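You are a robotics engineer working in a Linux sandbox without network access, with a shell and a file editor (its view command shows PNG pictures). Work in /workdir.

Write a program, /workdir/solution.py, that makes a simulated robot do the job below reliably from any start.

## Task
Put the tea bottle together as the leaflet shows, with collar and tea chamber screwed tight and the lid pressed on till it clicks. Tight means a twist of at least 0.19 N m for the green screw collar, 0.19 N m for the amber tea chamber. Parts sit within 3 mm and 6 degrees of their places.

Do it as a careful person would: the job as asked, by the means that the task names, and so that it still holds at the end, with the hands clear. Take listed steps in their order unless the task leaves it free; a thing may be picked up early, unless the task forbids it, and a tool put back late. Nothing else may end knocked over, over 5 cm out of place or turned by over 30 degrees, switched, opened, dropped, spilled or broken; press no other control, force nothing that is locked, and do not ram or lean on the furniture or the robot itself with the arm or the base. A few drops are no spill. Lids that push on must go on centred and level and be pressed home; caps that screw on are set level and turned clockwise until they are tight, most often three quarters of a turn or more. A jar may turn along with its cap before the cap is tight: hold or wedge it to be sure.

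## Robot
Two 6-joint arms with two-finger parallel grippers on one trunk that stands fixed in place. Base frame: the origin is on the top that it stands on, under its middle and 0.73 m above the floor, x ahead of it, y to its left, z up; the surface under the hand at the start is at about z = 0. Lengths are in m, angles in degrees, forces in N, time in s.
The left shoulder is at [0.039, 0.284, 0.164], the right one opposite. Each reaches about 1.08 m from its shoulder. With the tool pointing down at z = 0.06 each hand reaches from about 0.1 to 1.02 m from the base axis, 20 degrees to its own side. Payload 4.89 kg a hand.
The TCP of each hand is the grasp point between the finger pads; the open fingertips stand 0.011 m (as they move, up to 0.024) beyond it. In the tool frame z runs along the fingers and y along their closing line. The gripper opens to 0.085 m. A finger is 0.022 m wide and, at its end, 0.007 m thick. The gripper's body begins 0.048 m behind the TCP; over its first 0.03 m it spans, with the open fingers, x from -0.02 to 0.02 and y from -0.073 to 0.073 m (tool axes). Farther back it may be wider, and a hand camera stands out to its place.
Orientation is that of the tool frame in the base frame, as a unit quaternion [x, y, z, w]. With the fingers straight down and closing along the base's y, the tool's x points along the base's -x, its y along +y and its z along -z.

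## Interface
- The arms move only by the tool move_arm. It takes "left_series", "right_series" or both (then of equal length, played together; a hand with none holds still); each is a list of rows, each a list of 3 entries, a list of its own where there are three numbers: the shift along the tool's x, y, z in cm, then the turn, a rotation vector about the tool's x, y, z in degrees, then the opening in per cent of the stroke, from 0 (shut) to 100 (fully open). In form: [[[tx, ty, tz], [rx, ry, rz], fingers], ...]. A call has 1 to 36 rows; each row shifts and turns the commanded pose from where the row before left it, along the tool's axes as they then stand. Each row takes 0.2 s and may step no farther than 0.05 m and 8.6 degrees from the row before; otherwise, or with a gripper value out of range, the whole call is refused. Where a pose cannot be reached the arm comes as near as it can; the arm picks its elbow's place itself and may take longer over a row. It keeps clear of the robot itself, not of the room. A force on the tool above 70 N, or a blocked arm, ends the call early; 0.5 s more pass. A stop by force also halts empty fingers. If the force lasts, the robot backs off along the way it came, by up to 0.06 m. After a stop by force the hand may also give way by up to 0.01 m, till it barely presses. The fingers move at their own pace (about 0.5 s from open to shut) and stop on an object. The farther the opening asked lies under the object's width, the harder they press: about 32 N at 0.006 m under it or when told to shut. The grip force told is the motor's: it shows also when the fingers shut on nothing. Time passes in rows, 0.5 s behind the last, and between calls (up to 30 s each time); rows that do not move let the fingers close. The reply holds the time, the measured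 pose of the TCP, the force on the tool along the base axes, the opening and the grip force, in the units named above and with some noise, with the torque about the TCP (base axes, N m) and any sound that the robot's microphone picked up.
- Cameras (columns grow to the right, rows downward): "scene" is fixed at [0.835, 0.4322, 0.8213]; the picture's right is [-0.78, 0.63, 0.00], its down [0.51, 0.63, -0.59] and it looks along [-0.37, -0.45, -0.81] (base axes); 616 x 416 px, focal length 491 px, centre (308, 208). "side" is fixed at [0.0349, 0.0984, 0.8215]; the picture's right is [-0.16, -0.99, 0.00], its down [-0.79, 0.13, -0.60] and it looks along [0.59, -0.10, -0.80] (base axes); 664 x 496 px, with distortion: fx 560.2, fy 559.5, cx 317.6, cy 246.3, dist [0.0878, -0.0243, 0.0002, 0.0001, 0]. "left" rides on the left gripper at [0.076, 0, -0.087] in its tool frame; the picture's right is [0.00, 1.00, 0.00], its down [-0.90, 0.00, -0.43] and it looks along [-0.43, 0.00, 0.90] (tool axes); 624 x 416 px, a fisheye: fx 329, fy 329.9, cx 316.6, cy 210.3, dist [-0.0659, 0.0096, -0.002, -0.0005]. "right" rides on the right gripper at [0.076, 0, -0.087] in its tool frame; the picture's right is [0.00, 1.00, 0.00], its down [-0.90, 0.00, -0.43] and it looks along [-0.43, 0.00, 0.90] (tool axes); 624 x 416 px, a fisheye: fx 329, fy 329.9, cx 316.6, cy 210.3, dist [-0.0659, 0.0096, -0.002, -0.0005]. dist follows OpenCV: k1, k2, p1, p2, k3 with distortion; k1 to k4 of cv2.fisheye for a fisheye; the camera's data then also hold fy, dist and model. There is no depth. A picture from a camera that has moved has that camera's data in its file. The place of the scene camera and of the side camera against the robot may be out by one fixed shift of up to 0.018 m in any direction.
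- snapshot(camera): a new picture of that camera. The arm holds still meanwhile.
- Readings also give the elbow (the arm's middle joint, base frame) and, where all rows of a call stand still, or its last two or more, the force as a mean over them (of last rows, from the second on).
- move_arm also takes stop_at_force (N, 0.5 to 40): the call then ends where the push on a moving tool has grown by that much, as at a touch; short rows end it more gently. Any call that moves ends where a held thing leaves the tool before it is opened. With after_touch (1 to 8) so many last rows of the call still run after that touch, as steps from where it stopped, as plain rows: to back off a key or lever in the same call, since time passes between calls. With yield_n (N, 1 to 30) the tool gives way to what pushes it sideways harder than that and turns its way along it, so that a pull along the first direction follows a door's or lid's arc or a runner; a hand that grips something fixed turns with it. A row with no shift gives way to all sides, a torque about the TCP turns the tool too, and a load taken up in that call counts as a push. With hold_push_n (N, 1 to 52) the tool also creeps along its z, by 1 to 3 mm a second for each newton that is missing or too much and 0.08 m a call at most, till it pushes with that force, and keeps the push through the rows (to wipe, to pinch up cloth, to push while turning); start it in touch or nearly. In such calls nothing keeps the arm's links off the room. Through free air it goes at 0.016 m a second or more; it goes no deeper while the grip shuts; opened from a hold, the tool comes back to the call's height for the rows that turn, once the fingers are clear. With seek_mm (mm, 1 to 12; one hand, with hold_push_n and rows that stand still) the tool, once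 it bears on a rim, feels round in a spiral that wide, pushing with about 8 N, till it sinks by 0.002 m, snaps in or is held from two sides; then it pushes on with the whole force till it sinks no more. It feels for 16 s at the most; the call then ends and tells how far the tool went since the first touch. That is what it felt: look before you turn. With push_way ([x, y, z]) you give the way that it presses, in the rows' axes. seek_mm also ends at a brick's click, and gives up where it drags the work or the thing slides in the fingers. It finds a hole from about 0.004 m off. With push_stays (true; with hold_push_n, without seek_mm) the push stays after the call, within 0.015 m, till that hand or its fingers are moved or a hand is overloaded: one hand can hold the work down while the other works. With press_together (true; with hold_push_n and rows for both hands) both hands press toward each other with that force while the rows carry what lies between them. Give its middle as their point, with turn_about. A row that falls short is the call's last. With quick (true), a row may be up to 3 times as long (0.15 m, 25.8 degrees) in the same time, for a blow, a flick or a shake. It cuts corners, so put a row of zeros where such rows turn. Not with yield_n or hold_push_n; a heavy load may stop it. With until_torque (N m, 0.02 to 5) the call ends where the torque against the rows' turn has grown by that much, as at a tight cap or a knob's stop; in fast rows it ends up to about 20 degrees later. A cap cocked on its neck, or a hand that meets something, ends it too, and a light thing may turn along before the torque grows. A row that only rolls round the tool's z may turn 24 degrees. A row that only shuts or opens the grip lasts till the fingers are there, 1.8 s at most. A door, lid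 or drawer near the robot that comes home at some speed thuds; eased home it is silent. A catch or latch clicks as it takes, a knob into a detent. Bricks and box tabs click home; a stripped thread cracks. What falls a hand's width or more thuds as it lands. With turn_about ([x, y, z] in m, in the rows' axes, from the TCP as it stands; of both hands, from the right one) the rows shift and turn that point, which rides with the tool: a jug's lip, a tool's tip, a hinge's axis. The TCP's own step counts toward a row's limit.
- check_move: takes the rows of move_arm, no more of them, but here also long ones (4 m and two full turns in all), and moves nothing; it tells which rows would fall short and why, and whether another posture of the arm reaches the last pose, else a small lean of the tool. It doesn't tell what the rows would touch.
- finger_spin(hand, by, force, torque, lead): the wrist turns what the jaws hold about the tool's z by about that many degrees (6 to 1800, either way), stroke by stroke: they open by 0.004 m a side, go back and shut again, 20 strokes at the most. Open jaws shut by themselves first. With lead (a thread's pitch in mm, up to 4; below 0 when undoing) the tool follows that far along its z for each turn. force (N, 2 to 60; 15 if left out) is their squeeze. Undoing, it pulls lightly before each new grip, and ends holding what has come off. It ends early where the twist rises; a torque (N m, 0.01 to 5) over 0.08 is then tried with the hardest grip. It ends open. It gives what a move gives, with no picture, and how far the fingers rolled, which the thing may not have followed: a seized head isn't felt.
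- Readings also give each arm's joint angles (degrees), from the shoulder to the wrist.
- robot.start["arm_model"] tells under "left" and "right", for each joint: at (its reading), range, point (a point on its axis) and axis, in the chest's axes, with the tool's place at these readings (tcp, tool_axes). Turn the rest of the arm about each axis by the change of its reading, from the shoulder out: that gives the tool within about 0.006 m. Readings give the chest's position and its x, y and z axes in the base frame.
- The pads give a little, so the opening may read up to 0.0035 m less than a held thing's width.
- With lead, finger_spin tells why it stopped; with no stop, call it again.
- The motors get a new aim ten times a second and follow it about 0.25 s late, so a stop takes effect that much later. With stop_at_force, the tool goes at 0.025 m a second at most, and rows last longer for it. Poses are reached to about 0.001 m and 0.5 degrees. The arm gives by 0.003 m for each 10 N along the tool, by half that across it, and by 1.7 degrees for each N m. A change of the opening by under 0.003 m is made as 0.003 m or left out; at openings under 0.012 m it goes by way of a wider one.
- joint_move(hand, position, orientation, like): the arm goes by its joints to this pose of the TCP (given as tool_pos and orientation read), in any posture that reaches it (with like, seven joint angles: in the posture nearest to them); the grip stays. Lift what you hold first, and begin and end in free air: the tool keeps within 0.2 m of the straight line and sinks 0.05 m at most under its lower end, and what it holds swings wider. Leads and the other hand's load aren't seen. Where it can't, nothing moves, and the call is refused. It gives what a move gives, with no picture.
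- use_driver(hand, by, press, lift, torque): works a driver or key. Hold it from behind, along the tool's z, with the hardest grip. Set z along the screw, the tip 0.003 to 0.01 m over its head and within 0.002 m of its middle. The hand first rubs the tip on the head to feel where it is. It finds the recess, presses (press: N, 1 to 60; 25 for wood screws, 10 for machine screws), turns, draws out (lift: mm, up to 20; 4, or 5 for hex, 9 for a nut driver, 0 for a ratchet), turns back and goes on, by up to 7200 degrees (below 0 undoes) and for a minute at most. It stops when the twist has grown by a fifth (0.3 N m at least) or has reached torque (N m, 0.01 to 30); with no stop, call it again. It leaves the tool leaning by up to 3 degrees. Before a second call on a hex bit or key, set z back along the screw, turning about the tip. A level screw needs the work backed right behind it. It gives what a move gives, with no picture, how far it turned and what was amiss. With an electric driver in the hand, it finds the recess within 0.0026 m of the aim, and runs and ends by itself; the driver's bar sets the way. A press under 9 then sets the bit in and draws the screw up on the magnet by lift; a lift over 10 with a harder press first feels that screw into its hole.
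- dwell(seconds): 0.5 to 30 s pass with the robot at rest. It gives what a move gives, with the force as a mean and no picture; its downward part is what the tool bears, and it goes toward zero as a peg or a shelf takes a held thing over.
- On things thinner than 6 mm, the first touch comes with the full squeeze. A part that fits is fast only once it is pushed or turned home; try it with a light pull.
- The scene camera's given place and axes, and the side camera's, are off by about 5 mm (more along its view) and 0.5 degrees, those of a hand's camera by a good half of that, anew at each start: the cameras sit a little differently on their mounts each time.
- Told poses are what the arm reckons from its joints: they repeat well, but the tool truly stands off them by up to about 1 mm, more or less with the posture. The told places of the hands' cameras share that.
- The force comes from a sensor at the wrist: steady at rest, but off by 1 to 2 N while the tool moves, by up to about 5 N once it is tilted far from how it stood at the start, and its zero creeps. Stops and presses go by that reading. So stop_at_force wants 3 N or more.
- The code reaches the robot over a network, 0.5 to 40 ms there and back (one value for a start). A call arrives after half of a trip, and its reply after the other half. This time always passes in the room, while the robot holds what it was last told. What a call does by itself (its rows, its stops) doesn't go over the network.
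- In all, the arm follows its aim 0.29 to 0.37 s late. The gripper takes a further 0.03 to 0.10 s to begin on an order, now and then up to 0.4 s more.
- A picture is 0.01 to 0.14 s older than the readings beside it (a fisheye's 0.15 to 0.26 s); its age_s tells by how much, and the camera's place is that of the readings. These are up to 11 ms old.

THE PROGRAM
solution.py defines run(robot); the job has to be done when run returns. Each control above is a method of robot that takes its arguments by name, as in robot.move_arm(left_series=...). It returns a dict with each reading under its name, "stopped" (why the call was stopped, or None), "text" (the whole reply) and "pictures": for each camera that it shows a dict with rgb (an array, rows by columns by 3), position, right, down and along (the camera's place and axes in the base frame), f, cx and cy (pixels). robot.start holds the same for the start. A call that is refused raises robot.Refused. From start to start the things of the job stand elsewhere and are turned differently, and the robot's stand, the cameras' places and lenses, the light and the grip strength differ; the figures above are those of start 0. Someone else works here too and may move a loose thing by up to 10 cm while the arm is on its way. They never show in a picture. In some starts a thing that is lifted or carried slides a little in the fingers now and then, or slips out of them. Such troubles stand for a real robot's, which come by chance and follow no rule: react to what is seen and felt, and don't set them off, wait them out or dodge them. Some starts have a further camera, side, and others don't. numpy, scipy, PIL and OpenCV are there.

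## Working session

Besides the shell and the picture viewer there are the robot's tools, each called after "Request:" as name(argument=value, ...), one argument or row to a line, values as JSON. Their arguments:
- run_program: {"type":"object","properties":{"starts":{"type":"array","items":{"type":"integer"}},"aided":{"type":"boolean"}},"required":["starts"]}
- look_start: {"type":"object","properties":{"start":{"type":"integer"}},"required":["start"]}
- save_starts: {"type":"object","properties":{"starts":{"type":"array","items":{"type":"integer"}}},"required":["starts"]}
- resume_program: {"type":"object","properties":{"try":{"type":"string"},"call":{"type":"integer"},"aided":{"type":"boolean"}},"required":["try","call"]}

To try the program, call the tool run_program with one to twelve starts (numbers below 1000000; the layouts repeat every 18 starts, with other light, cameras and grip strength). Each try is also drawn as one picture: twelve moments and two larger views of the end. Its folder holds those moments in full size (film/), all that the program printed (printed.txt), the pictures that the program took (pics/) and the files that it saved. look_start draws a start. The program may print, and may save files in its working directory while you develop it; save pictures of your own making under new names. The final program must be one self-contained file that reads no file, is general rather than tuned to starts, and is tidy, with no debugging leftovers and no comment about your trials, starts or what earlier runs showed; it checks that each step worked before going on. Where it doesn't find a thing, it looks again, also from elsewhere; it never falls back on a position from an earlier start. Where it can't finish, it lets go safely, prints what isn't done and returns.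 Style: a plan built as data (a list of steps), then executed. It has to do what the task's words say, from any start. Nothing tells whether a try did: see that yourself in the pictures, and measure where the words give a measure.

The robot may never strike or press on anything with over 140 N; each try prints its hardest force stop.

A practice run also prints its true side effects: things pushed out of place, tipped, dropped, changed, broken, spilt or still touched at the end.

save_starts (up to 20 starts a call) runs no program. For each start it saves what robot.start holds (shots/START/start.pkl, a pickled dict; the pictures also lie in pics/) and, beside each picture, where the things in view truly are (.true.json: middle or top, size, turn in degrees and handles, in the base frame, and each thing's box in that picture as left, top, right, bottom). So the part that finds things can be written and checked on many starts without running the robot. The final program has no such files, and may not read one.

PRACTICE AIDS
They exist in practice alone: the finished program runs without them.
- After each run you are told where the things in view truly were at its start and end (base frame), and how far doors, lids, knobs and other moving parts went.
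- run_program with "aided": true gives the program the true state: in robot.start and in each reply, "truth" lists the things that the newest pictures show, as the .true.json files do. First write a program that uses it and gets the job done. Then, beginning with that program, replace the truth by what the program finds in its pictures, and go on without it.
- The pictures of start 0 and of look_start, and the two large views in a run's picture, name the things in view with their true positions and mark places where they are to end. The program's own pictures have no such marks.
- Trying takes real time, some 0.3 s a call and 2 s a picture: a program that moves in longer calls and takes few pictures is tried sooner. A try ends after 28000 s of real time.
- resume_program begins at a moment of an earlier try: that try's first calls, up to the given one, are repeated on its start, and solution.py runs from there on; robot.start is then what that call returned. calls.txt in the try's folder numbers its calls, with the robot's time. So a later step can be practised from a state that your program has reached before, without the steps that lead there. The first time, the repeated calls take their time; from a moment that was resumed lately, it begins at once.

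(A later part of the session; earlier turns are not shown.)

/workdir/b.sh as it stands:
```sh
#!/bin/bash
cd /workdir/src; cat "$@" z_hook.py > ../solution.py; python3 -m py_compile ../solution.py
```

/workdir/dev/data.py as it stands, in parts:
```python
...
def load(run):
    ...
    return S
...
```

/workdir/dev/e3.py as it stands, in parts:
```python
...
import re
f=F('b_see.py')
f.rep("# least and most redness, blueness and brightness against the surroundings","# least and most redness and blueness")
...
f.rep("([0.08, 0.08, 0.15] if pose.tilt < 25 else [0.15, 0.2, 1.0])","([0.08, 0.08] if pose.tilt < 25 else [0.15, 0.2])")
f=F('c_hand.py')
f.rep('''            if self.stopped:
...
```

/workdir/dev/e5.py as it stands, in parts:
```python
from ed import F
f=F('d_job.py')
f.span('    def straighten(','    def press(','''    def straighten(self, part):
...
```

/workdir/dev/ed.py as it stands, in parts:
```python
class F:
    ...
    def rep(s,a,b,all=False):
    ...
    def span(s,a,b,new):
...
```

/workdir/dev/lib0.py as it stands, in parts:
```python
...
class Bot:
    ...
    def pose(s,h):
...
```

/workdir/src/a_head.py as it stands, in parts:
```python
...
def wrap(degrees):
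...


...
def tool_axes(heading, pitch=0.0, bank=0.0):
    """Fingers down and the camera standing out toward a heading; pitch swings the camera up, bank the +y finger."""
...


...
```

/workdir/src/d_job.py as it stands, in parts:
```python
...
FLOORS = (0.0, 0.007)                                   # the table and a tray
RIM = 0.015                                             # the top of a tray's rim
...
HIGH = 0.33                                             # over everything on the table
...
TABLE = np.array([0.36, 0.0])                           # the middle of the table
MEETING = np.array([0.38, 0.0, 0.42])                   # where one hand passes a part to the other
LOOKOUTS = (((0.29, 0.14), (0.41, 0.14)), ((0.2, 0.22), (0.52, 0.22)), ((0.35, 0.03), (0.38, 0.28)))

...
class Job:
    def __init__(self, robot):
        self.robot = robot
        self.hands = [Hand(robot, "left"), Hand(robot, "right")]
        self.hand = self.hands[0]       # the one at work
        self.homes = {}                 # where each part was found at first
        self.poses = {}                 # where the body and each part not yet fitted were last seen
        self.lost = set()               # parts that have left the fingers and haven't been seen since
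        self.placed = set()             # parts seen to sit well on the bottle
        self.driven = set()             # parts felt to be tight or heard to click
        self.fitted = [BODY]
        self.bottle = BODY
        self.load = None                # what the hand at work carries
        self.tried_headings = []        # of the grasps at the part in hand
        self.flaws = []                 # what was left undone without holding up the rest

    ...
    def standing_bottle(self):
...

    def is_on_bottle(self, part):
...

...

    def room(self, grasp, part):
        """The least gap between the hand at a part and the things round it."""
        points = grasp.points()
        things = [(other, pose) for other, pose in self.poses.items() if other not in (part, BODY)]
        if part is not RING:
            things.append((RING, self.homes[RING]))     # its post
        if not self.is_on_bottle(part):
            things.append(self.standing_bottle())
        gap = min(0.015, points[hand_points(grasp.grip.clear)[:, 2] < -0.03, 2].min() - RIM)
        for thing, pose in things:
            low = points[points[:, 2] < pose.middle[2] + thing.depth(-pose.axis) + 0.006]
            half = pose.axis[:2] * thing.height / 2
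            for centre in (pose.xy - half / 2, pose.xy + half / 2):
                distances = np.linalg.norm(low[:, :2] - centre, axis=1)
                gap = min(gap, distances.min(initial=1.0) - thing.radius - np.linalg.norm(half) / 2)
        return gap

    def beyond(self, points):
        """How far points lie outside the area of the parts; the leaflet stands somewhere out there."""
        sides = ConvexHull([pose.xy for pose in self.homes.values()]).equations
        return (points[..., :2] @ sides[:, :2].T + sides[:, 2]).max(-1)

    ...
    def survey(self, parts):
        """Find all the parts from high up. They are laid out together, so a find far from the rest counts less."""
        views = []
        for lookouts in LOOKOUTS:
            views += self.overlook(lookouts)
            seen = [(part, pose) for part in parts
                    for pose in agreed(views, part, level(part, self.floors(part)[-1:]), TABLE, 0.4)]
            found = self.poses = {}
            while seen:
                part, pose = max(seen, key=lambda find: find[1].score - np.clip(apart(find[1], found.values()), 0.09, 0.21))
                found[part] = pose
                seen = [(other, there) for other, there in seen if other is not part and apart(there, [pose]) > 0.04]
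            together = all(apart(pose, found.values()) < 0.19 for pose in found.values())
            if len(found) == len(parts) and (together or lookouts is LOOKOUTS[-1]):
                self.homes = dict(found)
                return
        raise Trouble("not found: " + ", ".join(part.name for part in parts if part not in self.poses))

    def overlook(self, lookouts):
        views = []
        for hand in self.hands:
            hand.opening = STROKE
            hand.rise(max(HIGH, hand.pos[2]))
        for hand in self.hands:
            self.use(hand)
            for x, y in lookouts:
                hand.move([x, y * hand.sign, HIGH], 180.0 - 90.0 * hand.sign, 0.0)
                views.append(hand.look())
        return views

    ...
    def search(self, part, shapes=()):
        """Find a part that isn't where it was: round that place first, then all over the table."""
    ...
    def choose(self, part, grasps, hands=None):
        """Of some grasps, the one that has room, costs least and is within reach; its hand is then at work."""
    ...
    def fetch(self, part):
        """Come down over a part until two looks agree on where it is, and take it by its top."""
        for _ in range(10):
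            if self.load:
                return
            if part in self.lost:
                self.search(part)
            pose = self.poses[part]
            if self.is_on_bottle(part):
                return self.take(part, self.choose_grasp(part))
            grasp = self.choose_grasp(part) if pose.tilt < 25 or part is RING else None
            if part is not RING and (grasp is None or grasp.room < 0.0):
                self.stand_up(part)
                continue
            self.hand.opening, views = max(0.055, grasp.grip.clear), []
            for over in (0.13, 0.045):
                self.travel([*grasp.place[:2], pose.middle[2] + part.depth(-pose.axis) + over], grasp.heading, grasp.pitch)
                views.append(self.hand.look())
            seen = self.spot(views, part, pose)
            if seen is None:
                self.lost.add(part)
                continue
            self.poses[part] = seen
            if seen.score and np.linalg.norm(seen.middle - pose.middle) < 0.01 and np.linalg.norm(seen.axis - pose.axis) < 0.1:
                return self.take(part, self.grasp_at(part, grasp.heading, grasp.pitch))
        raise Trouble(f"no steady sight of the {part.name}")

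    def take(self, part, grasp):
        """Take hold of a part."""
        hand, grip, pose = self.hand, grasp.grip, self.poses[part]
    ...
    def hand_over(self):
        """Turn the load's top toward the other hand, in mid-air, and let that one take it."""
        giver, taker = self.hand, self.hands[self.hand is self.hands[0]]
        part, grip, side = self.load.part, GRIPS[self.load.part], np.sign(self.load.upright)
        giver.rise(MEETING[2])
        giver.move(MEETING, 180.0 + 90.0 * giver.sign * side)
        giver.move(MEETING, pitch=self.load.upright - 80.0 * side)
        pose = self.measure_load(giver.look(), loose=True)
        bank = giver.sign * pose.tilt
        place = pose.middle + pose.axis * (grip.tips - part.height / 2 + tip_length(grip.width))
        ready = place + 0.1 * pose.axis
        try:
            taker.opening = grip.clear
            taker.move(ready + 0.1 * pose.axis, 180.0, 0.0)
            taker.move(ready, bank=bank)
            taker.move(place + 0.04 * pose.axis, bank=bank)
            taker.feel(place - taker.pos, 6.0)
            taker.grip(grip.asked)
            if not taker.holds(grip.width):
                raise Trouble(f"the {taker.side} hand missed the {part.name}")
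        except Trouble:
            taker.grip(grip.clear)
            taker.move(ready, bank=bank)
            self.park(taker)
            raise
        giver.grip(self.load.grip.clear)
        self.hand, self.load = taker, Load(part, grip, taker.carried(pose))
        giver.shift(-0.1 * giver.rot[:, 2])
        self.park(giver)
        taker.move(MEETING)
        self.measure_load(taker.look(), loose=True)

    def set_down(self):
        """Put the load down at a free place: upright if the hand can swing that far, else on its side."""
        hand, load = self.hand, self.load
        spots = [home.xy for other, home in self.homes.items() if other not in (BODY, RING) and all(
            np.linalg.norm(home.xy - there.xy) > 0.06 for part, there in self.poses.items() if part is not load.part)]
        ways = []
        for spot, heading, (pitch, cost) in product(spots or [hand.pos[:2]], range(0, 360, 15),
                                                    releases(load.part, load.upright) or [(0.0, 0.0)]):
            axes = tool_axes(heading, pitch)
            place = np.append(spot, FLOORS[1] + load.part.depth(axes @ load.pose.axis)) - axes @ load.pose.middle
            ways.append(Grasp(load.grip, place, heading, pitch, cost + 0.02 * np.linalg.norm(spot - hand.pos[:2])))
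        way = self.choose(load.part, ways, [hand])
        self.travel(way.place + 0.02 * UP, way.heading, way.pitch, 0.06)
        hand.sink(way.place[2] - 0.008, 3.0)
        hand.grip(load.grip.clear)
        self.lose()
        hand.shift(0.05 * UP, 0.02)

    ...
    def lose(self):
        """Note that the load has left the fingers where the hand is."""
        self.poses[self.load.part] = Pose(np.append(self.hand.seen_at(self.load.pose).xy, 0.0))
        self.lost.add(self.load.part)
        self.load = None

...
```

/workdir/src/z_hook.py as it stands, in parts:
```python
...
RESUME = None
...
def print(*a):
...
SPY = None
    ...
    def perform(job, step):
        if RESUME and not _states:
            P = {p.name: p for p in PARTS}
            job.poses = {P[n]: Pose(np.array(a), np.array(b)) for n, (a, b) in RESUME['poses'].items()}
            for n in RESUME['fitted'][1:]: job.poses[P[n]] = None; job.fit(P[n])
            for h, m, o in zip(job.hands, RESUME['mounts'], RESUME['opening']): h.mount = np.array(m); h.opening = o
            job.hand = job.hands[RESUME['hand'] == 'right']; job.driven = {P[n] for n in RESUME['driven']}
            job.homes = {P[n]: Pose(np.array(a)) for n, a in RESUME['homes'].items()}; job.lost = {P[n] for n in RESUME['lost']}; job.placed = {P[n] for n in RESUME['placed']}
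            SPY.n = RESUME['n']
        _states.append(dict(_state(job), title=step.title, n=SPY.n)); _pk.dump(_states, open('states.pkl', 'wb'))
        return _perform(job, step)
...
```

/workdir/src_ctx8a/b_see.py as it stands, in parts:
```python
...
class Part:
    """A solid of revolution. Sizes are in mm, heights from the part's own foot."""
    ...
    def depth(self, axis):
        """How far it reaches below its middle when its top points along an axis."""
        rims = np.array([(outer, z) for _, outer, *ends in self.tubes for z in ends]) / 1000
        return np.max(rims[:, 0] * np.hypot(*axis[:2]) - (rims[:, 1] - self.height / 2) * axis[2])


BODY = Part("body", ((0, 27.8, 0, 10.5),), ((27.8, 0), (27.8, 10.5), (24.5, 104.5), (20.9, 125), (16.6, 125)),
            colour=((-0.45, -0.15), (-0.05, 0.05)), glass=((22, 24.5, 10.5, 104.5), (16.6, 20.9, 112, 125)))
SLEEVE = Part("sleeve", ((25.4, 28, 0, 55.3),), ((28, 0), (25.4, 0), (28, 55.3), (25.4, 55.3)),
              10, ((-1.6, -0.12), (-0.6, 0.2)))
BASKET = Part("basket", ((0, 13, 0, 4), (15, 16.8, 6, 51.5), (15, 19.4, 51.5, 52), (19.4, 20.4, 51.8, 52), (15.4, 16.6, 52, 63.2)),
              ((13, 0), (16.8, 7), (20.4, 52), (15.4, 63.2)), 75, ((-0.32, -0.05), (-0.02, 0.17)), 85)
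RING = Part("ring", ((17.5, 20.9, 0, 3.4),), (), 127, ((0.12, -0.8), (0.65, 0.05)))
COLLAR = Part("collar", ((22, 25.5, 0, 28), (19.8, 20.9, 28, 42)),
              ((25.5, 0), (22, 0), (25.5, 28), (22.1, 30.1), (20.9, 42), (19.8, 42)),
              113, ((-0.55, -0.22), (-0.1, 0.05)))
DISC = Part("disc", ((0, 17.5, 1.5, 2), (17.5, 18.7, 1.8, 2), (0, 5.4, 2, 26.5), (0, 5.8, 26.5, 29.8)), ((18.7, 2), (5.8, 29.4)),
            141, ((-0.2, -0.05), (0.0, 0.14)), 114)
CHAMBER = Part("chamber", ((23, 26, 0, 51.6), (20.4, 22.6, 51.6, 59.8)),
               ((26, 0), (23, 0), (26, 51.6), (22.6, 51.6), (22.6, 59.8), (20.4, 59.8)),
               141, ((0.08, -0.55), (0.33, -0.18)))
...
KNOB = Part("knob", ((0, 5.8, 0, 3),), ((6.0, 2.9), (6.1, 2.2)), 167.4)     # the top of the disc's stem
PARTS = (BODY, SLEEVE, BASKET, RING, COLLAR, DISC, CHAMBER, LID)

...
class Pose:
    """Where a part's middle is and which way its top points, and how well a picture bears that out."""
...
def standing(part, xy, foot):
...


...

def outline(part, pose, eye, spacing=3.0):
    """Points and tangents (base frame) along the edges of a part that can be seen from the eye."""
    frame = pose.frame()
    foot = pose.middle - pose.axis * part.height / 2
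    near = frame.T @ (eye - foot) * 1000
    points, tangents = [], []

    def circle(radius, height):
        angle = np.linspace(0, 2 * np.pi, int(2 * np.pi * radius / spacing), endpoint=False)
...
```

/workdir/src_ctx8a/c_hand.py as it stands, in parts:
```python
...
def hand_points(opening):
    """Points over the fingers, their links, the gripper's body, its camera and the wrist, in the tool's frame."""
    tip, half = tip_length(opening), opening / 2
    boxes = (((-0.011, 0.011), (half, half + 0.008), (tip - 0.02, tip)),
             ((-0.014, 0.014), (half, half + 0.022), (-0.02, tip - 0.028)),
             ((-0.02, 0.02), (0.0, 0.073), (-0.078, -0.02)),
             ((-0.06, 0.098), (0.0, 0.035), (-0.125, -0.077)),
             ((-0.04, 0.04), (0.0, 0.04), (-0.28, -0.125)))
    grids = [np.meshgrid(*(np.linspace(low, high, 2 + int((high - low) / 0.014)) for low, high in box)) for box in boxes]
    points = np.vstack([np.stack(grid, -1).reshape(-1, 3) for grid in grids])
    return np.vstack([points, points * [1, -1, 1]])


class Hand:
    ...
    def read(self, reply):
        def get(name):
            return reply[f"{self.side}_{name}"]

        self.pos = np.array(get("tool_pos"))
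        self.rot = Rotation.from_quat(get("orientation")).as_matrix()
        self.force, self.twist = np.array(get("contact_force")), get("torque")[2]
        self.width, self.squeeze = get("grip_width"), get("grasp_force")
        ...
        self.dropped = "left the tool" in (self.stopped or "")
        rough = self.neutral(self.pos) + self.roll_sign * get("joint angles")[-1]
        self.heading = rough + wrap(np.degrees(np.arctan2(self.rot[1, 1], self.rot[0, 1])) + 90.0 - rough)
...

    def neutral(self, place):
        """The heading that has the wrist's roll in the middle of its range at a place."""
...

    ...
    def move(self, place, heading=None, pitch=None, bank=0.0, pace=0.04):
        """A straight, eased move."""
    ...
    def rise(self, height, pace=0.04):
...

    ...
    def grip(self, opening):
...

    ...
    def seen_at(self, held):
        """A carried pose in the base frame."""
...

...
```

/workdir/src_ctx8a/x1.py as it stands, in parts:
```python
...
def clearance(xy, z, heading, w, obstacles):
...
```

```bash
cd /workdir; awk '/RESULT dropped lid/{p=1} p{print} /FAILED mend lid/{exit}' runs/041_start400/log.txt | grep -v snap | cut -c1-210 | head -120
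```

```text
RESULT dropped lid [0.382,0.03,0.008] 180
-- fetch lid
-- search lid
#76 t126 L n15 | 414.7 95.3 249.6 h34 l0.2 F[0.0,0.8,0.8] T0.00 c85.0 w85.1 g0.0 
#77 t126 L n1 | 414.9 95.2 249.6 h34 l0.3 F[-0.1,-0.2,0.6] T0.01 c85.0 w85.1 g0.0 
#80 t132 L n18 | 414.7 95.3 250.3 h154 l0.2 F[-0.2,0.1,0.9] T0.02 c85.0 w85.1 g0.1 
#83 t137 L n19 | 414.7 95.3 250.0 h274 l0.1 F[0.2,0.7,1.2] T-0.01 c85.0 w85.1 g0.0 
#87 t153 L n36 | 383.4 29.8 250.2 h25 l0.2 F[0.2,1.3,1.4] T0.02 c85.0 w85.1 g0.0 
#88 t154 L n4 | 383.3 29.0 174.8 h25 l0.1 F[-0.4,0.7,1.7] T0.01 c85.0 w85.1 g0.0 
#91 t160 L n18 | 383.2 29.0 174.8 h145 l0.3 F[-0.1,0.2,1.4] T0.00 c85.0 w85.1 g0.1 
#94 t165 L n19 | 383.1 29.0 175.0 h265 l0.1 F[-0.2,0.5,1.0] T0.01 c85.0 w85.1 g0.0 
     > search lid [383.1  29.3   8.4] tilt 179.6 sc 0.63 ERR [ 1.1 -0.7  0.4] ttilt 180
-- stand_up lid
     > choose lid left h45 p0 room 15.0 at [383.  29.  24.]
-- take lid
#98 t177 L n32 | 382.9 29.0 175.0 h45 l0.1 F[0.1,1.2,0.9] T0.03 c68.0 w68.5 g0.0 
#99 t179 L n6 | 382.4 28.5 38.3 h45 l0.3 F[-0.3,0.7,1.1] T0.00 c68.0 w68.5 g0.1 
#100 t180 L n3 | 382.8 29.1 39.2 h45 l0.4 F[0.1,0.5,0.9] T0.01 c68.0 w68.5 g0.1 
#101 t181 L n4 saf=4.0| 383.1 28.7 31.6 h45 l0.3 F[0.3,0.1,2.3] T0.00 c68.0 w68.5 g0.0 r4: TOUCH
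PRINT mend lid: the fingers met something on their way down to the lid
-- let_go 
#102 t182 L n1 | 383.0 29.1 72.2 h45 l0.3 F[-0.1,0.6,0.9] T-0.01 c68.0 w68.5 g0.1 
-- fetch lid
-- search lid
#104 t184 L n7 | 382.0 29.4 250.3 h45 l0.3 F[-0.3,0.6,0.4] T0.01 c85.0 w85.1 g0.1 
#105 t186 L n5 | 383.4 29.1 249.2 h25 l0.2 F[-0.2,0.5,0.7] T0.01 c85.0 w85.1 g0.1 
#106 t187 L n1 | 383.5 29.1 249.9 h25 l0.3 F[-0.2,1.3,0.3] T0.01 c85.0 w85.1 g0.1 
#109 t192 L n18 | 383.4 28.9 249.7 h145 l0.2 F[0.5,1.0,0.2] T0.00 c85.0 w85.1 g0.0 
#112 t197 L n19 | 383.3 28.9 250.0 h265 l0.3 F[0.1,1.0,0.8] T0.00 c85.0 w85.1 g0.1 
#116 t213 L n35 | 383.9 29.0 249.6 h25 l0.3 F[0.3,0.5,0.4] T0.01 c85.0 w85.1 g0.0 
#117 t214 L n4 | 382.0 30.0 175.3 h25 l0.4 F[0.2,0.6,0.9] T0.02 c85.0 w85.1 g0.1 
#120 t220 L n18 | 384.1 29.4 175.2 h145 l0.4 F[0.3,1.0,1.0] T0.00 c85.0 w85.1 g0.1 
#123 t225 L n19 | 382.8 29.6 175.6 h265 l0.4 F[-0.1,0.7,1.3] T0.00 c85.0 w85.1 g0.0 
     > search lid [383.1  29.4   8.5] tilt 179.4 sc 0.63 ERR [ 1.1 -0.6  0.5] ttilt 180
-- stand_up lid
     > choose lid left h135 p25 room 14.6 at [388.  24.  26.]
-- take lid
#127 t235 L n20 | 388.1 24.0 175.5 h135 l25.5 F[0.3,1.0,0.8] T0.10 c68.0 w68.5 g0.0 
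#128 t237 L n6 | 388.6 23.9 43.4 h135 l24.9 F[-0.6,1.6,1.8] T0.10 c68.0 w68.5 g0.0 
     ~ body [0.438,-0.07,0.065] tilt 5 yaw 116.0
#129 t238 L n3 | 388.4 24.1 44.3 h135 l24.8 F[0.2,2.1,1.8] T0.15 c68.0 w68.5 g0.0 
#130 t239 L n4 saf=4.0| 388.4 24.1 37.4 h135 l24.9 F[-0.2,1.5,0.4] T0.09 c68.0 w68.5 g0.1 r4: TOUCH
     ~ body [0.441,-0.071,0.065] tilt 6 yaw 116.0
PRINT mend lid: the fingers met something on their way down to the lid
-- let_go 
#131 t240 L n1 | 388.4 24.0 78.2 h135 l24.6 F[-0.5,1.2,0.6] T0.06 c68.0 w68.5 g0.0 
     ~ body [0.44,-0.064,0.063] tilt 0 yaw 115.0
-- fetch lid
-- search lid
#133 t242 L n7 | 388.8 24.1 248.9 h135 l24.4 F[-0.3,0.8,0.7] T0.04 c85.0 w85.1 g0.1 
#134 t246 L n18 | 383.5 29.5 250.6 h25 l0.3 F[-0.4,0.6,1.1] T0.01 c85.0 w85.1 g0.1 
#135 t247 L n1 | 383.4 29.4 249.6 h25 l0.3 F[-0.4,0.9,0.9] T0.01 c85.0 w85.1 g0.1 
#138 t252 L n18 | 383.2 29.5 249.4 h145 l0.4 F[0.2,0.9,0.7] T0.01 c85.0 w85.1 g0.0 
#141 t258 L n19 | 383.1 29.4 249.6 h265 l0.2 F[0.3,1.2,0.8] T0.00 c85.0 w85.1 g0.0 
#145 t274 L n34 | 383.0 29.1 249.8 h25 l0.1 F[0.4,0.8,1.0] T0.01 c85.0 w85.1 g0.0 
#146 t275 L n4 | 382.6 29.6 175.0 h25 l0.1 F[-0.1,0.2,0.7] T0.01 c85.0 w85.1 g0.1 
#149 t280 L n18 | 382.6 29.8 174.8 h145 l0.4 F[0.1,0.5,1.8] T0.00 c85.0 w85.1 g0.0 
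#152 t286 L n19 | 382.6 29.9 174.6 h265 l0.3 F[0.9,0.5,1.4] T-0.01 c85.0 w85.1 g0.1 
     > search lid [383.1  29.5   8.4] tilt 179.1 sc 0.63 ERR [ 1.1 -0.5  0.4] ttilt 180
-- stand_up lid
     > choose lid left h255 p15 room 14.9 at [384.  33.  25.]
-- take lid
#156 t292 L n5 | 384.4 33.0 175.1 h255 l14.8 F[0.0,0.3,0.5] T0.02 c68.0 w68.5 g0.2 
#157 t294 L n6 | 384.3 33.4 41.6 h255 l14.9 F[-0.7,-0.5,0.7] T0.02 c68.0 w68.5 g0.0 
#158 t296 L n4 saf=4.0| 384.2 33.5 24.5 h255 l14.9 F[-0.7,-0.1,0.0] T0.04 c68.0 w68.5 g0.0 
#159 t298 L n3 | 384.1 33.5 24.6 h255 l14.9 F[-0.4,0.4,0.7] T0.04 c46.0 w54.1 g26.0 
#160 t299 L n4 | 384.2 33.6 75.3 h255 l14.9 F[-0.4,0.0,-0.2] T0.00 c46.0 w54.1 g26.4 
     ~ lid [0.382,0.03,0.059] tilt 180 yaw -155.0
     > measure_load  lid [383.4  29.4  59.6] tilt 180.0 sc 0.59 ERR [ 1.4 -0.6  0.6] ttilt 180
-- hand_over 
#163 t303 L n11 | 383.9 33.8 419.9 h255 l14.9 F[0.0,0.0,-0.2] T0.01 c46.0 w53.8 g25.0 
     ~ lid [0.383,0.03,0.403] tilt 180 yaw -152.0
#164 t309 L n25 | 380.7 0.3 419.6 h90 l14.7 F[0.7,0.8,0.9] T0.03 c46.0 w53.8 g25.5 
     ~ lid [0.38,0.005,0.403] tilt 180 yaw 43.0
#165 t312 L n16 | 379.7 0.1 420.3 h90 l85.2 F[-1.8,-1.8,0.6] T0.27 c46.0 w53.8 g24.9 
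     ~ lid [0.38,-0.016,0.419] tilt 80 yaw -10.0
     > measure_load  lid [381.1 -16.9 419.2] tilt 80.2 sc 0.54 ERR [1.1 0.1 0.2] ttilt 80
#168 t315 R n6 | 379.7 -231.3 456.2 h180 l0.4 F[1.0,0.4,0.3] T0.00 c66.0 w65.9 g0.0 
#169 t319 R n13 | 381.6 -132.7 439.6 h182 l80.3 F[-3.0,-2.9,3.6] T-0.46 c66.0 w65.9 g0.1 
     ~ leaflet [0.18,-0.097,0.133] tilt 0 yaw 96.0
#170 t320 R n4 | 379.5 -73.4 428.1 h194 l80.5 F[-3.1,-2.7,3.6] T-0.48 c66.0 w65.9 g0.0 
#171 t322 R n8 saf=6.0| 381.8 -34.8 422.6 h193 l80.3 F[-3.5,-3.6,3.7] T-0.55 c66.0 w65.9 g0.0 
#172 t324 R n3 | 381.8 -34.8 422.1 h192 l80.2 F[-3.5,-1.6,3.4] T-0.44 c46.0 w53.1 g26.1 
#173 t326 L n3 | 380.5 0.4 421.5 h90 l85.2 F[-2.5,-1.5,0.4] T0.35 c68.0 w68.5 g0.0 
#174 t328 L n5 | 379.7 99.8 429.0 h90 l85.0 F[-2.1,-1.3,-0.3] T0.29 c68.0 w68.5 g0.0 
#175 t329 L n1 | 379.9 99.7 428.7 h90 l85.0 F[-2.3,-1.4,-0.3] T0.32 c68.0 w68.5 g0.1 
#176 t334 L n19 | 470.4 289.7 349.8 h181 l0.1 F[0.3,-0.1,0.1] T0.00 c68.0 w68.5 g0.0 
PRINT mend lid: row 1 steps farther than a row can; nothing moved
-- let_go 
-- set_down 
     > choose lid right h255 p2 room 15.0 at [397. 183.  33.]
-- let_go 
-- set_down 
     > choose lid right h255 p2 room 15.0 at [397. 183.  33.]
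-- let_go 
-- set_down 
     > choose lid right h255 p2 room 15.0 at [397. 183.  33.]
PRINT FAILED mend lid
```

```bash
cd /workdir; awk '/RESULT dropped chamber/{p=1} p{print} /FAILED mend chamber/{exit}' runs/041_start402/log.txt | grep -v 'snap\|c85.0' | cut -c1-170 | head -60; python3 - <<'E'
import pickle
for r in ('041_start400','041_start402'):
    S=pickle.load(open(f'runs/{r}/shots.pkl','rb')); last=None
    for i,s in enumerate(S):
        if 'leaflet' in s['seen']:
            c=s['truth']['leaflet']['centre']
            if c!=last: print(r,i,s['n'],s['tag'],c,'prev seen',globals().get('pn'))
            last=c; pn=s['n']
print(S[0]['truth'].keys()); print(S[-1]['truth']['cream'],S[-1]['truth']['grey'],S[-1]['truth']['leaflet'])
E
grep -n '~ leaflet' runs/041*/log.txt runs/036*/log.txt
```

```text
RESULT dropped chamber [0.549,0.203,0.032] 90
-- fetch chamber
-- search chamber
     > search chamber [549.2 203.5  32.1] tilt 90.2 sc 0.40 ERR [0.2 0.5 0.1] ttilt 90
-- stand_up chamber
     > choose chamber left h50 p10 room -17.0 at [546. 200.  46.]
-- take chamber
#264 t524 L n20 | 546.1 200.1 350.6 h50 l10.3 F[0.2,0.7,0.2] T0.01 c66.0 w66.3 g0.0 
#265 t527 L n9 | 546.2 199.8 82.8 h50 l10.3 F[-0.2,0.1,0.0] T0.03 c66.0 w66.3 g0.1 
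#266 t528 L n8 saf=4.0| 546.2 199.8 67.0 h50 l10.2 F[0.2,0.0,0.9] T0.02 c66.0 w66.3 g0.5 r6: TOUCH
PRINT mend chamber: the fingers met something on their way down to the chamber
-- let_go 
#267 t530 L n4 | 546.3 200.0 106.3 h50 l10.3 F[0.8,0.3,-0.7] T0.00 c66.0 w66.3 g0.1 
-- fetch chamber
-- search chamber
     > search chamber [549.  203.6  32.2] tilt 90.2 sc 0.40 ERR [0.  0.6 0.2] ttilt 90
-- stand_up chamber
     > choose chamber left h50 p10 room -16.8 at [546. 200.  46.]
-- take chamber
#326 t680 L n20 | 546.0 200.3 350.9 h50 l9.7 F[0.2,0.9,-0.3] T0.01 c66.0 w66.3 g0.0 
#327 t682 L n9 | 547.9 199.6 82.4 h50 l10.1 F[0.2,0.5,0.1] T0.02 c66.0 w66.3 g0.1 
#328 t684 L n3 | 546.3 199.5 83.5 h50 l10.1 F[0.8,0.2,-0.2] T0.03 c66.0 w66.3 g0.1 
#329 t685 L n3 | 546.3 200.6 83.3 h50 l10.1 F[0.7,0.2,-0.5] T0.03 c66.0 w66.3 g0.0 
#330 t687 L n8 saf=4.0| 546.9 200.4 66.5 h50 l10.1 F[-0.2,1.1,1.9] T0.01 c66.0 w66.3 g0.2 r6: TOUCH
PRINT mend chamber: the fingers met something on their way down to the chamber
-- let_go 
#331 t688 L n4 | 546.9 200.3 106.5 h50 l10.1 F[1.0,0.4,-0.5] T0.00 c66.0 w66.3 g0.0 
-- fetch chamber
-- search chamber
     > search chamber [549.2 203.6  32.5] tilt 90.0 sc 0.44 ERR [0.2 0.6 0.5] ttilt 90
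-- stand_up chamber
     > choose chamber left h50 p10 room -16.9 at [546. 200.  46.]
-- take chamber
#354 t738 L n1 | 548.8 203.4 174.8 h291 l0.1 F[-0.1,-0.1,-0.3] T-0.01 c66.0 w66.3 g0.0 
#355 t746 L n35 | 546.2 200.6 175.1 h50 l9.9 F[0.8,0.1,0.0] T0.03 c66.0 w66.3 g0.0 
#356 t747 L n5 | 546.6 200.5 83.0 h49 l10.3 F[0.9,0.5,0.6] T0.04 c66.0 w66.3 g0.0 
#357 t749 L n8 saf=4.0| 546.6 200.4 67.0 h49 l10.2 F[0.7,0.5,1.0] T0.01 c66.0 w66.3 g0.7 r6: TOUCH
     ~ collar [0.587,0.158,0.028] tilt 0 yaw 90.0
PRINT mend chamber: the fingers met something on their way down to the chamber
-- let_go 
#358 t750 L n4 | 546.6 200.5 106.1 h49 l10.3 F[0.4,0.5,-0.5] T-0.01 c66.0 w66.3 g0.2 
PRINT FAILED mend chamber
041_start400 0 7 survey  [0.176, -0.099, 0.133] prev seen None
041_start402 0 7 survey  [0.227, 0.1, 0.133] prev seen 167
041_start402 24 110 take lid [0.217, 0.094, 0.133] prev seen 104
041_start402 85 428 search collar [0.216, 0.095, 0.133] prev seen 415
dict_keys(['body', 'sleeve', 'basket', 'ring', 'disc', 'collar', 'chamber', 'lid', 'grey', 'cream', 'leaflet'])
{'name': 'cream tea bottle tray', 'centre': [0.53, 0.2, 0.007], 'size': [0.16, 0.2, 0.014], 'yaw': 90.0, 'tilt': 0, 'foot_top_z': [0.0, 0.015]} {'name': 'grey tea bottle tray', 'centre': [0.514, -0.189, 0.012], 'size': [0.16, 0.2, 0.023], 'yaw': 78.0, 'tilt': 0, 'foot_top_z': [0.0, 0.023]} {'name': 'tea bottle leaflet', 'centre': [0.216, 0.095, 0.133], 'size': [0.42, 0.193, 0.265], 'yaw': 75.0, 'tilt': 0, 'foot_top_z': [0.0, 0.265]}
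runs/041_start400/log.txt:182:     ~ leaflet [0.18,-0.097,0.133] tilt 0 yaw 96.0
runs/041_start402/log.txt:109:     ~ leaflet [0.224,0.099,0.133] tilt 0 yaw 74.0
runs/041_start402/log.txt:111:     ~ leaflet [0.217,0.094,0.133] tilt 0 yaw 75.0
runs/041_start402/log.txt:417:     ~ leaflet [0.216,0.095,0.133] tilt 0 yaw 75.0
runs/036_start405/log.txt:124:     ~ leaflet [0.492,-0.093,0.133] tilt 0 yaw -71.0
runs/036_start405/log.txt:132:     ~ leaflet [0.51,-0.087,0.133] tilt 0 yaw -69.0
runs/036_start405/log.txt:137:     ~ leaflet [0.51,-0.086,0.133] tilt 0 yaw -69.0
```

```bash
cd /workdir/dev; python3 - <<'E'
from ed import F
f=F('b_see.py')
f.rep("for _, outer, *ends in self.tubes for z in ends]","for _, outer, *ends in self.tubes + self.glass for z in ends]")
f.rep('''PARTS = (BODY,''','''STAND = Part("stand", ((0, 22, 0, 23),), ())                                # the post that the ring comes on
PARTS = (BODY,''')
f.rep('''def outline(part, pose, eye''','''def clearance(part, pose, points):
    """How near some points come to a part on their way down from above."""
    gap = np.inf
    for _, outer, low, high in np.array(part.tubes + part.glass) / 1000:
        spokes = np.maximum(points - pose.middle - pose.axis * (low + high - part.height) / 2, [-np.inf, -np.inf, 0.0])
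        along = spokes @ pose.axis
        across = np.sqrt(abs((spokes ** 2).sum(1) - along ** 2))
        gap = min(gap, np.maximum(across - outer, abs(along) - (high - low) / 2).min())
    return gap


def outline(part, pose, eye''')
f=F('c_hand.py')
f.rep('''    grids = [np.meshgrid(*(np.linspace(low, high, 2 + int((high - low) / 0.014)) for low, high in box)) for box in boxes]
''','''    grids = [np.meshgrid(*(np.linspace(low, high, 2 + int((high - low) / spacing)) for low, high in box))
             for box, spacing in zip(boxes, (0.006, 0.01, 0.014, 0.02, 0.02))]
''')
f.span('''        rough = self.neutral''','''    def neutral''','''        x, y, z = self.rot.T
        if abs(y[2]) < 0.5:
            heading, self.pitch, self.bank = np.degrees([np.arctan2(y[0], -y[1]), np.arctan2(x[2], -z[2]), np.arcsin(y[2])])
        else:
            heading, self.pitch, self.bank = np.degrees([np.arctan2(x[1], x[0]), np.arcsin(x[2]), np.arctan2(y[2], -z[2])])
        rough = self.neutral(self.pos) + self.roll_sign * get("joint angles")[-1]
        self.heading = rough + wrap(heading - rough)

''')
f=F('d_job.py')
f.rep('''MEETING = np.array([0.38, 0.0, 0.42])                   # where one hand passes a part to the other
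''','''TRAYS = ((SLEEVE, BASKET, RING), (DISC, COLLAR, CHAMBER))   # the parts at three corners of each tray
TRAY_PITCH, TRAY_SIZE = np.array([0.076, 0.1]), np.array([0.156, 0.196])
''')
f.span('''    def room(self''','''    def beyond''','''    def room(self, grasp, part):
        """The least gap between the hand at a part and the things round it."""
        points = grasp.points()
        things = [(other, pose) for other, pose in self.poses.items() if other not in (part, BODY)]
        if part is not RING:
            things.append((STAND, standing(STAND, self.homes[RING].xy, 0.0)))
        if not self.is_on_bottle(part):
            things.append(self.standing_bottle())
        gaps = [0.015, points[hand_points(grasp.grip.clear)[:, 2] < -0.03, 2].min() - RIM]
        gaps += [clearance(thing, pose, points) for thing, pose in things if np.linalg.norm(pose.xy - grasp.place[:2]) < 0.3]
        for centre, sides in self.trays:
            outside = (abs((points[:, :2] - centre) @ sides.T) - TRAY_SIZE / 2).max(1)
            gaps.append(np.maximum(abs(outside) - 0.003, points[:, 2] - RIM).min())
        return min(gaps)

''')
f.rep('''                self.homes = dict(found)
                return
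''','''                return self.note_places()
''')
f.rep('''    def overlook(self''','''    def note_places(self):
        """Note how the parts are laid out; that also tells where their trays are."""
        self.homes, self.trays = dict(self.poses), []
        self.spots = [home.xy for part, home in self.homes.items() if part not in (BODY, RING)]
        for parts in TRAYS:
            first, corner, last = (self.homes[part].xy for part in parts)
            sides = np.array([first - corner, last - corner]) / TRAY_PITCH[:, None]
            if np.allclose(sides @ sides.T, np.eye(2), atol=0.15):
                self.trays.append(((first + last) / 2, sides / np.linalg.norm(sides, axis=1, keepdims=True)))
                self.spots.append(first + last - corner)

    def overlook(self''')
f.rep('''        self.poses = {}                 # where the body''','''        self.trays = []                 # the middle of each tray and the directions of its sides
        self.spots = []                 # places in the trays where a part can be set down
        self.poses = {}                 # where the body''')
f.rep('''        spots = [home.xy for other, home in self.homes.items() if other not in (BODY, RING) and all(
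            np.linalg.norm(home.xy - there.xy) > 0.06 for part, there in self.poses.items() if part is not load.part)]
''','''        others = [pose for part, pose in self.poses.items() if part is not load.part]
        spots = [spot for spot in self.spots if all(np.linalg.norm(spot - other.xy) > 0.062 for other in others)]
''')
f.rep('''            if part is not RING and (grasp is None or grasp.room < 0.0):
''','''            if grasp is None or grasp.room < 0.0 and part not in (RING, DISC):
''')
f.rep('''        self.lost.add(part)
        self.take(part, self.choose(part, grasps))
''','''        self.lost.add(part)
        grasp = self.choose(part, grasps)
        for other, there in self.poses.items():
            if other not in (part, BODY, RING) and there.tilt < 25 < pose.tilt and clearance(other, there, grasp.points()) < 0:
                self.fetch(other)
                self.set_down()
                return self.search(other)
        self.take(part, grasp)
''')
f.rep('''        giver.rise(MEETING[2])
        giver.move(MEETING, 180.0 + 90.0 * giver.sign * side)
        giver.move(MEETING, pitch=self.load.upright - 80.0 * side)
''','''        meeting = [np.clip(np.mean(self.spots, 0)[0], 0.33, 0.52), 0.0, 0.42]
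        giver.rise(HIGH)
        giver.move(meeting, 180.0 + 90.0 * giver.sign * side)
        giver.move(meeting, pitch=self.load.upright - 80.0 * side)
''')
f.rep("ready = place + 0.1 * pose.axis","ready = place + 0.08 * pose.axis")
f.rep("taker.move(ready + 0.1 * pose.axis, 180.0, 0.0)","taker.move(ready + 0.12 * pose.axis, 180.0, 0.0)")
f.rep("taker.move(MEETING)","taker.move(meeting)")
f.rep('''        self.poses[self.load.part] = Pose(np.append(self.hand.seen_at(self.load.pose).xy, 0.0))
''','''        self.poses[self.load.part] = standing(self.load.part, self.hand.seen_at(self.load.pose).xy, FLOORS[1])
''')
h=F('z_hook.py')
h.rep("            SPY.n = RESUME['n']","            _p = job.poses; job.poses = job.homes; job.note_places(); job.poses = _p\n            SPY.n = RESUME['n']")
E
cd ..; grep -n "depth(" src/d_job.py | cut -c1-150; ./b.sh a_head.py b_see.py c_hand.py d_job.py x9.py; python3 - <<'E'
import solution as s, numpy as np
for h,p,b in ((200,100,0),(180,2,80),(170,-3,-80),(30,0,20)):
    x,y,z=s.tool_axes(h,p,b).T
    print(np.degrees([np.arctan2(y[0], -y[1]), np.arctan2(x[2], -z[2]), np.arcsin(y[2])]) if abs(y[2])<.5 else np.degrees([np.arctan2(x[1], x[0]), np.arcsin(x[2]), np.arctan2(y[2], -z[2])]))
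print(len(s.hand_points(0.06)))
E
rm -f log.txt
```

```text
84:    return [(np.mean(FLOORS) + part.depth(axis), axis) for axis in axes]
131:        bottom = pose.middle[2] - part.depth(pose.axis)
469:                self.travel([*grasp.place[:2], pose.middle[2] + part.depth(-pose.axis) + over], grasp.heading, grasp.pitch)
485:        top = pose.middle[2] + part.depth(-pose.axis)
534:        floor = max(0.0, pose.middle[2] - part.depth(pose.axis))
606:            place = np.append(spot, FLOORS[1] + load.part.depth(axes @ load.pose.axis)) - axes @ load.pose.middle
[-160.  100.    0.]
[180.   2.  80.]
[170.  -3. -80.]
[30.  0. 20.]
1230
```

Request:
run_program(
  starts=[400,402,403,405],
  aided=true,
)

```text
start 400: the program ran to its end; ended at 2114 s after 995 calls; force stops 0; side effects: tb leaflet is still touched; picture: runs/042_start400/film.png
truly, at the start (base frame, m): tea bottle body middle [0.44, -0.064, 0.063], turned 115.0 degrees; teal grip sleeve middle [0.423, -0.289, 0.034], turned 91.0 degrees; steel strainer basket middle [0.421, -0.213, 0.038], turned 91.0 degrees; orange seal ring middle [0.521, -0.211, 0.021], turned 91.0 degrees; steel sieve disc middle [0.495, 0.188, 0.022], turned 94.0 degrees; green screw collar middle [0.5, 0.112, 0.028], turned 94.0 degrees; amber tea chamber middle [0.4, 0.106, 0.037], turned 94.0 degrees; tea bottle lid middle [0.395, 0.182, 0.015], turned 94.0 degrees; grey tea bottle tray middle [0.472, -0.25, 0.012], turned 91.0 degrees; cream tea bottle tray middle [0.448, 0.147, 0.007], turned 94.0 degrees; tea bottle leaflet middle [0.176, -0.099, 0.133], turned 96.0 degrees
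truly, at the end (base frame, m): tea bottle body middle [0.44, -0.064, 0.063], turned 115.0 degrees; teal grip sleeve middle [0.423, -0.288, 0.034], turned 91.0 degrees; steel strainer basket middle [0.393, 0.182, 0.038], turned 104.0 degrees; orange seal ring middle [0.523, -0.211, 0.021], turned 90.0 degrees; steel sieve disc middle [0.432, 0.136, 0.018], turned 32.0 degrees; green screw collar middle [0.5, 0.112, 0.028], turned 93.0 degrees; amber tea chamber middle [0.396, 0.105, 0.037], turned 97.0 degrees; tea bottle lid middle [0.406, 0.112, 0.07], turned 106.0 degrees; cream tea bottle tray middle [0.448, 0.147, 0.007], turned 94.0 degrees
mend lid: the fingers missed the lid
mend lid: the fingers met something on their way down to the lid
mend lid: the fingers met something on their way down to the lid
FAILED mend lid
drop_test chamber: the chamber is nowhere to be seen
FAILED drop_test chamber
mend chamber: the right hand was stopped on its way
mend chamber: the right hand was stopped on its way
mend chamber: the right hand was stopped on its way
FAILED mend chamber
drop_test collar: the right hand doesn't reach
FAILED drop_test collar
mend collar: the right hand doesn't reach
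mend disc: the chamber is nowhere to be seen
mend disc: the right hand was stopped on its way
mend disc: the right hand was stopped on its way
FAILED mend disc

start 402: the program ran to its end; ended at 1240 s after 708 calls; force stops 0; side effects: tb sieve is still touched; picture: runs/042_start402/film.png
truly, at the start (base frame, m): tea bottle body middle [0.47, -0.03, 0.063], turned 107.0 degrees; teal grip sleeve middle [0.457, -0.216, 0.034], turned 78.0 degrees; steel strainer basket middle [0.473, -0.142, 0.038], turned 78.0 degrees; orange seal ring middle [0.571, -0.163, 0.021], turned 78.0 degrees; steel sieve disc middle [0.58, 0.238, 0.022], turned 90.0 degrees; green screw collar middle [0.58, 0.162, 0.028], turned 90.0 degrees; amber tea chamber middle [0.48, 0.162, 0.037], turned 90.0 degrees; tea bottle lid middle [0.48, 0.238, 0.015], turned 90.0 degrees; grey tea bottle tray middle [0.514, -0.189, 0.012], turned 78.0 degrees; cream tea bottle tray middle [0.53, 0.2, 0.007], turned 90.0 degrees; tea bottle leaflet middle [0.227, 0.1, 0.133], turned 74.0 degrees
truly, at the end (base frame, m): tea bottle body middle [0.47, -0.03, 0.063], turned 107.0 degrees; teal grip sleeve middle [0.457, -0.216, 0.034], turned 78.0 degrees; steel strainer basket middle [0.504, -0.2, 0.025], turned -143.0 degrees; orange seal ring middle [0.572, -0.163, 0.021], turned 80.0 degrees; steel sieve disc middle [0.542, 0.14, 0.441], turned 21.0 degrees; green screw collar middle [0.443, -0.156, 0.033], turned 67.0 degrees; amber tea chamber middle [0.478, 0.164, 0.037], turned -91.0 degrees; tea bottle lid middle [0.42, 0.286, 0.016], turned -120.0 degrees; cream tea bottle tray middle [0.53, 0.2, 0.007], turned 90.0 degrees; tea bottle leaflet middle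 [0.191, 0.117, 0.133], turned 81.0 degrees
mend lid: the left hand was stopped on its way
mend lid: the left hand was stopped on its way
mend lid: the left hand was stopped on its way
FAILED mend lid
mend collar: the left hand doesn't reach
mend collar: the right hand doesn't reach
mend collar: the right hand doesn't reach
FAILED mend collar
mend basket: the fingers met something on their way down to the basket
mend basket: the fingers met something on their way down to the basket
mend basket: the fingers met something on their way down to the basket
FAILED mend basket
mend disc: the right hand doesn't reach
mend disc: the right hand doesn't reach
mend disc: the right hand doesn't reach
FAILED mend disc

start 403: the program ran to its end; ended at 1478 s after 778 calls; force stops 0; side effects: none; picture: runs/042_start403/film.png
truly, at the start (base frame, m): tea bottle body middle [0.184, 0.04, 0.063], turned -54.0 degrees; teal grip sleeve middle [0.238, 0.235, 0.034], turned -94.0 degrees; steel strainer basket middle [0.233, 0.159, 0.038], turned -94.0 degrees; orange seal ring middle [0.133, 0.166, 0.021], turned -94.0 degrees; steel sieve disc middle [0.143, -0.234, 0.022], turned -91.0 degrees; green screw collar middle [0.145, -0.158, 0.028], turned -91.0 degrees; amber tea chamber middle [0.245, -0.16, 0.037], turned -91.0 degrees; tea bottle lid middle [0.243, -0.236, 0.015], turned -91.0 degrees; tea bottle leaflet middle [0.478, -0.06, 0.133], turned -105.0 degrees
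truly, at the end (base frame, m): tea bottle body middle [0.184, 0.04, 0.063], turned -54.0 degrees; teal grip sleeve middle [0.238, 0.235, 0.034], turned -94.0 degrees; steel strainer basket middle [0.234, 0.165, 0.038], turned 134.0 degrees; orange seal ring middle [0.133, 0.166, 0.021], turned -94.0 degrees; steel sieve disc middle [0.08, -0.192, 0.023], turned 167.0 degrees; green screw collar middle [0.242, -0.239, 0.028], turned -137.0 degrees; amber tea chamber middle [0.244, -0.162, 0.037], turned 169.0 degrees; tea bottle lid middle [0.139, -0.167, 0.015], turned 22.0 degrees; cream tea bottle tray middle [0.194, -0.197, 0.007], turned -91.0 degrees; tea bottle leaflet middle [0.478, -0.06, 0.133], turned -105.0 degrees; grey tea bottle tray middle [0.186, 0.2, 0.012], turned -94.0 degrees; yellow t-shirt middle [0.383, 0.535, 0.011], its own corners (two of the hem, then the upper outer ends) [[0.493, 0.563, 0.013], [0.492, 0.487, 0.008], [0.413, 0.469, 0.009], [0.413, 0.598, 0.011]], the middle of its top edge [0.495, 0.54, 0.009], 28% lying open
calibrate the left camera: the left camera's views of the body don't agree
mend lid: a part slipped out of the fingers
mend disc: the fingers met something on their way down to the disc
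mend disc: the fingers met something on their way down to the disc
mend disc: the fingers met something on their way down to the disc
FAILED mend disc

start 405: the program ran to its end; ended at 4265 s after 2000 calls; force stops 0; side effects: none; picture: runs/042_start405/film.png
truly, at the start (base frame, m): tea bottle body middle [0.203, -0.028, 0.063], turned -96.0 degrees; teal grip sleeve middle [0.234, 0.233, 0.034], turned -85.0 degrees; steel strainer basket middle [0.24, 0.157, 0.038], turned -85.0 degrees; orange seal ring middle [0.141, 0.15, 0.021], turned -85.0 degrees; steel sieve disc middle [0.124, -0.228, 0.022], turned -89.0 degrees; green screw collar middle [0.123, -0.152, 0.028], turned -89.0 degrees; amber tea chamber middle [0.222, -0.149, 0.037], turned -89.0 degrees; tea bottle lid middle [0.224, -0.225, 0.015], turned -89.0 degrees; tea bottle leaflet middle [0.491, -0.093, 0.133], turned -72.0 degrees
truly, at the end (base frame, m): tea bottle body middle [0.203, -0.028, 0.063], turned -96.0 degrees; teal grip sleeve middle [0.234, 0.233, 0.034], turned -85.0 degrees; steel strainer basket middle [0.241, 0.163, 0.038], turned -90.0 degrees; orange seal ring middle [0.141, 0.15, 0.021], turned -85.0 degrees; steel sieve disc middle [0.145, -0.222, 0.018], turned 137.0 degrees; green screw collar middle [0.123, -0.144, 0.028], turned 76.0 degrees; amber tea chamber middle [0.224, -0.15, 0.037], turned -88.0 degrees; tea bottle lid middle [0.216, -0.146, 0.07], turned -94.0 degrees; tea bottle leaflet middle [0.605, -0.045, 0.133], turned -52.0 degrees; cream tea bottle tray middle [0.173, -0.189, 0.007], turned -89.0 degrees; yellow t-shirt middle [0.383, 0.535, 0.011], its own corners (two of the hem, then the upper outer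 ends) [[0.493, 0.563, 0.013], [0.492, 0.487, 0.008], [0.413, 0.469, 0.009], [0.413, 0.598, 0.011]], the middle of its top edge [0.495, 0.54, 0.009], 28% lying open
mend lid: the lid is nowhere to be seen
mend lid: the lid is nowhere to be seen
mend lid: the lid is nowhere to be seen
FAILED mend lid
drop_test chamber: the chamber is nowhere to be seen
FAILED drop_test chamber
mend chamber: the chamber is nowhere to be seen
mend chamber: the chamber is nowhere to be seen
mend chamber: the chamber is nowhere to be seen
FAILED mend chamber
mend basket: the basket doesn't show in the fingers
mend basket: a part slipped out of the fingers
mend disc: the fingers met something on their way down to the disc
mend disc: the fingers met something on their way down to the disc
mend disc: the fingers met something on their way down to the disc
FAILED mend disc
```

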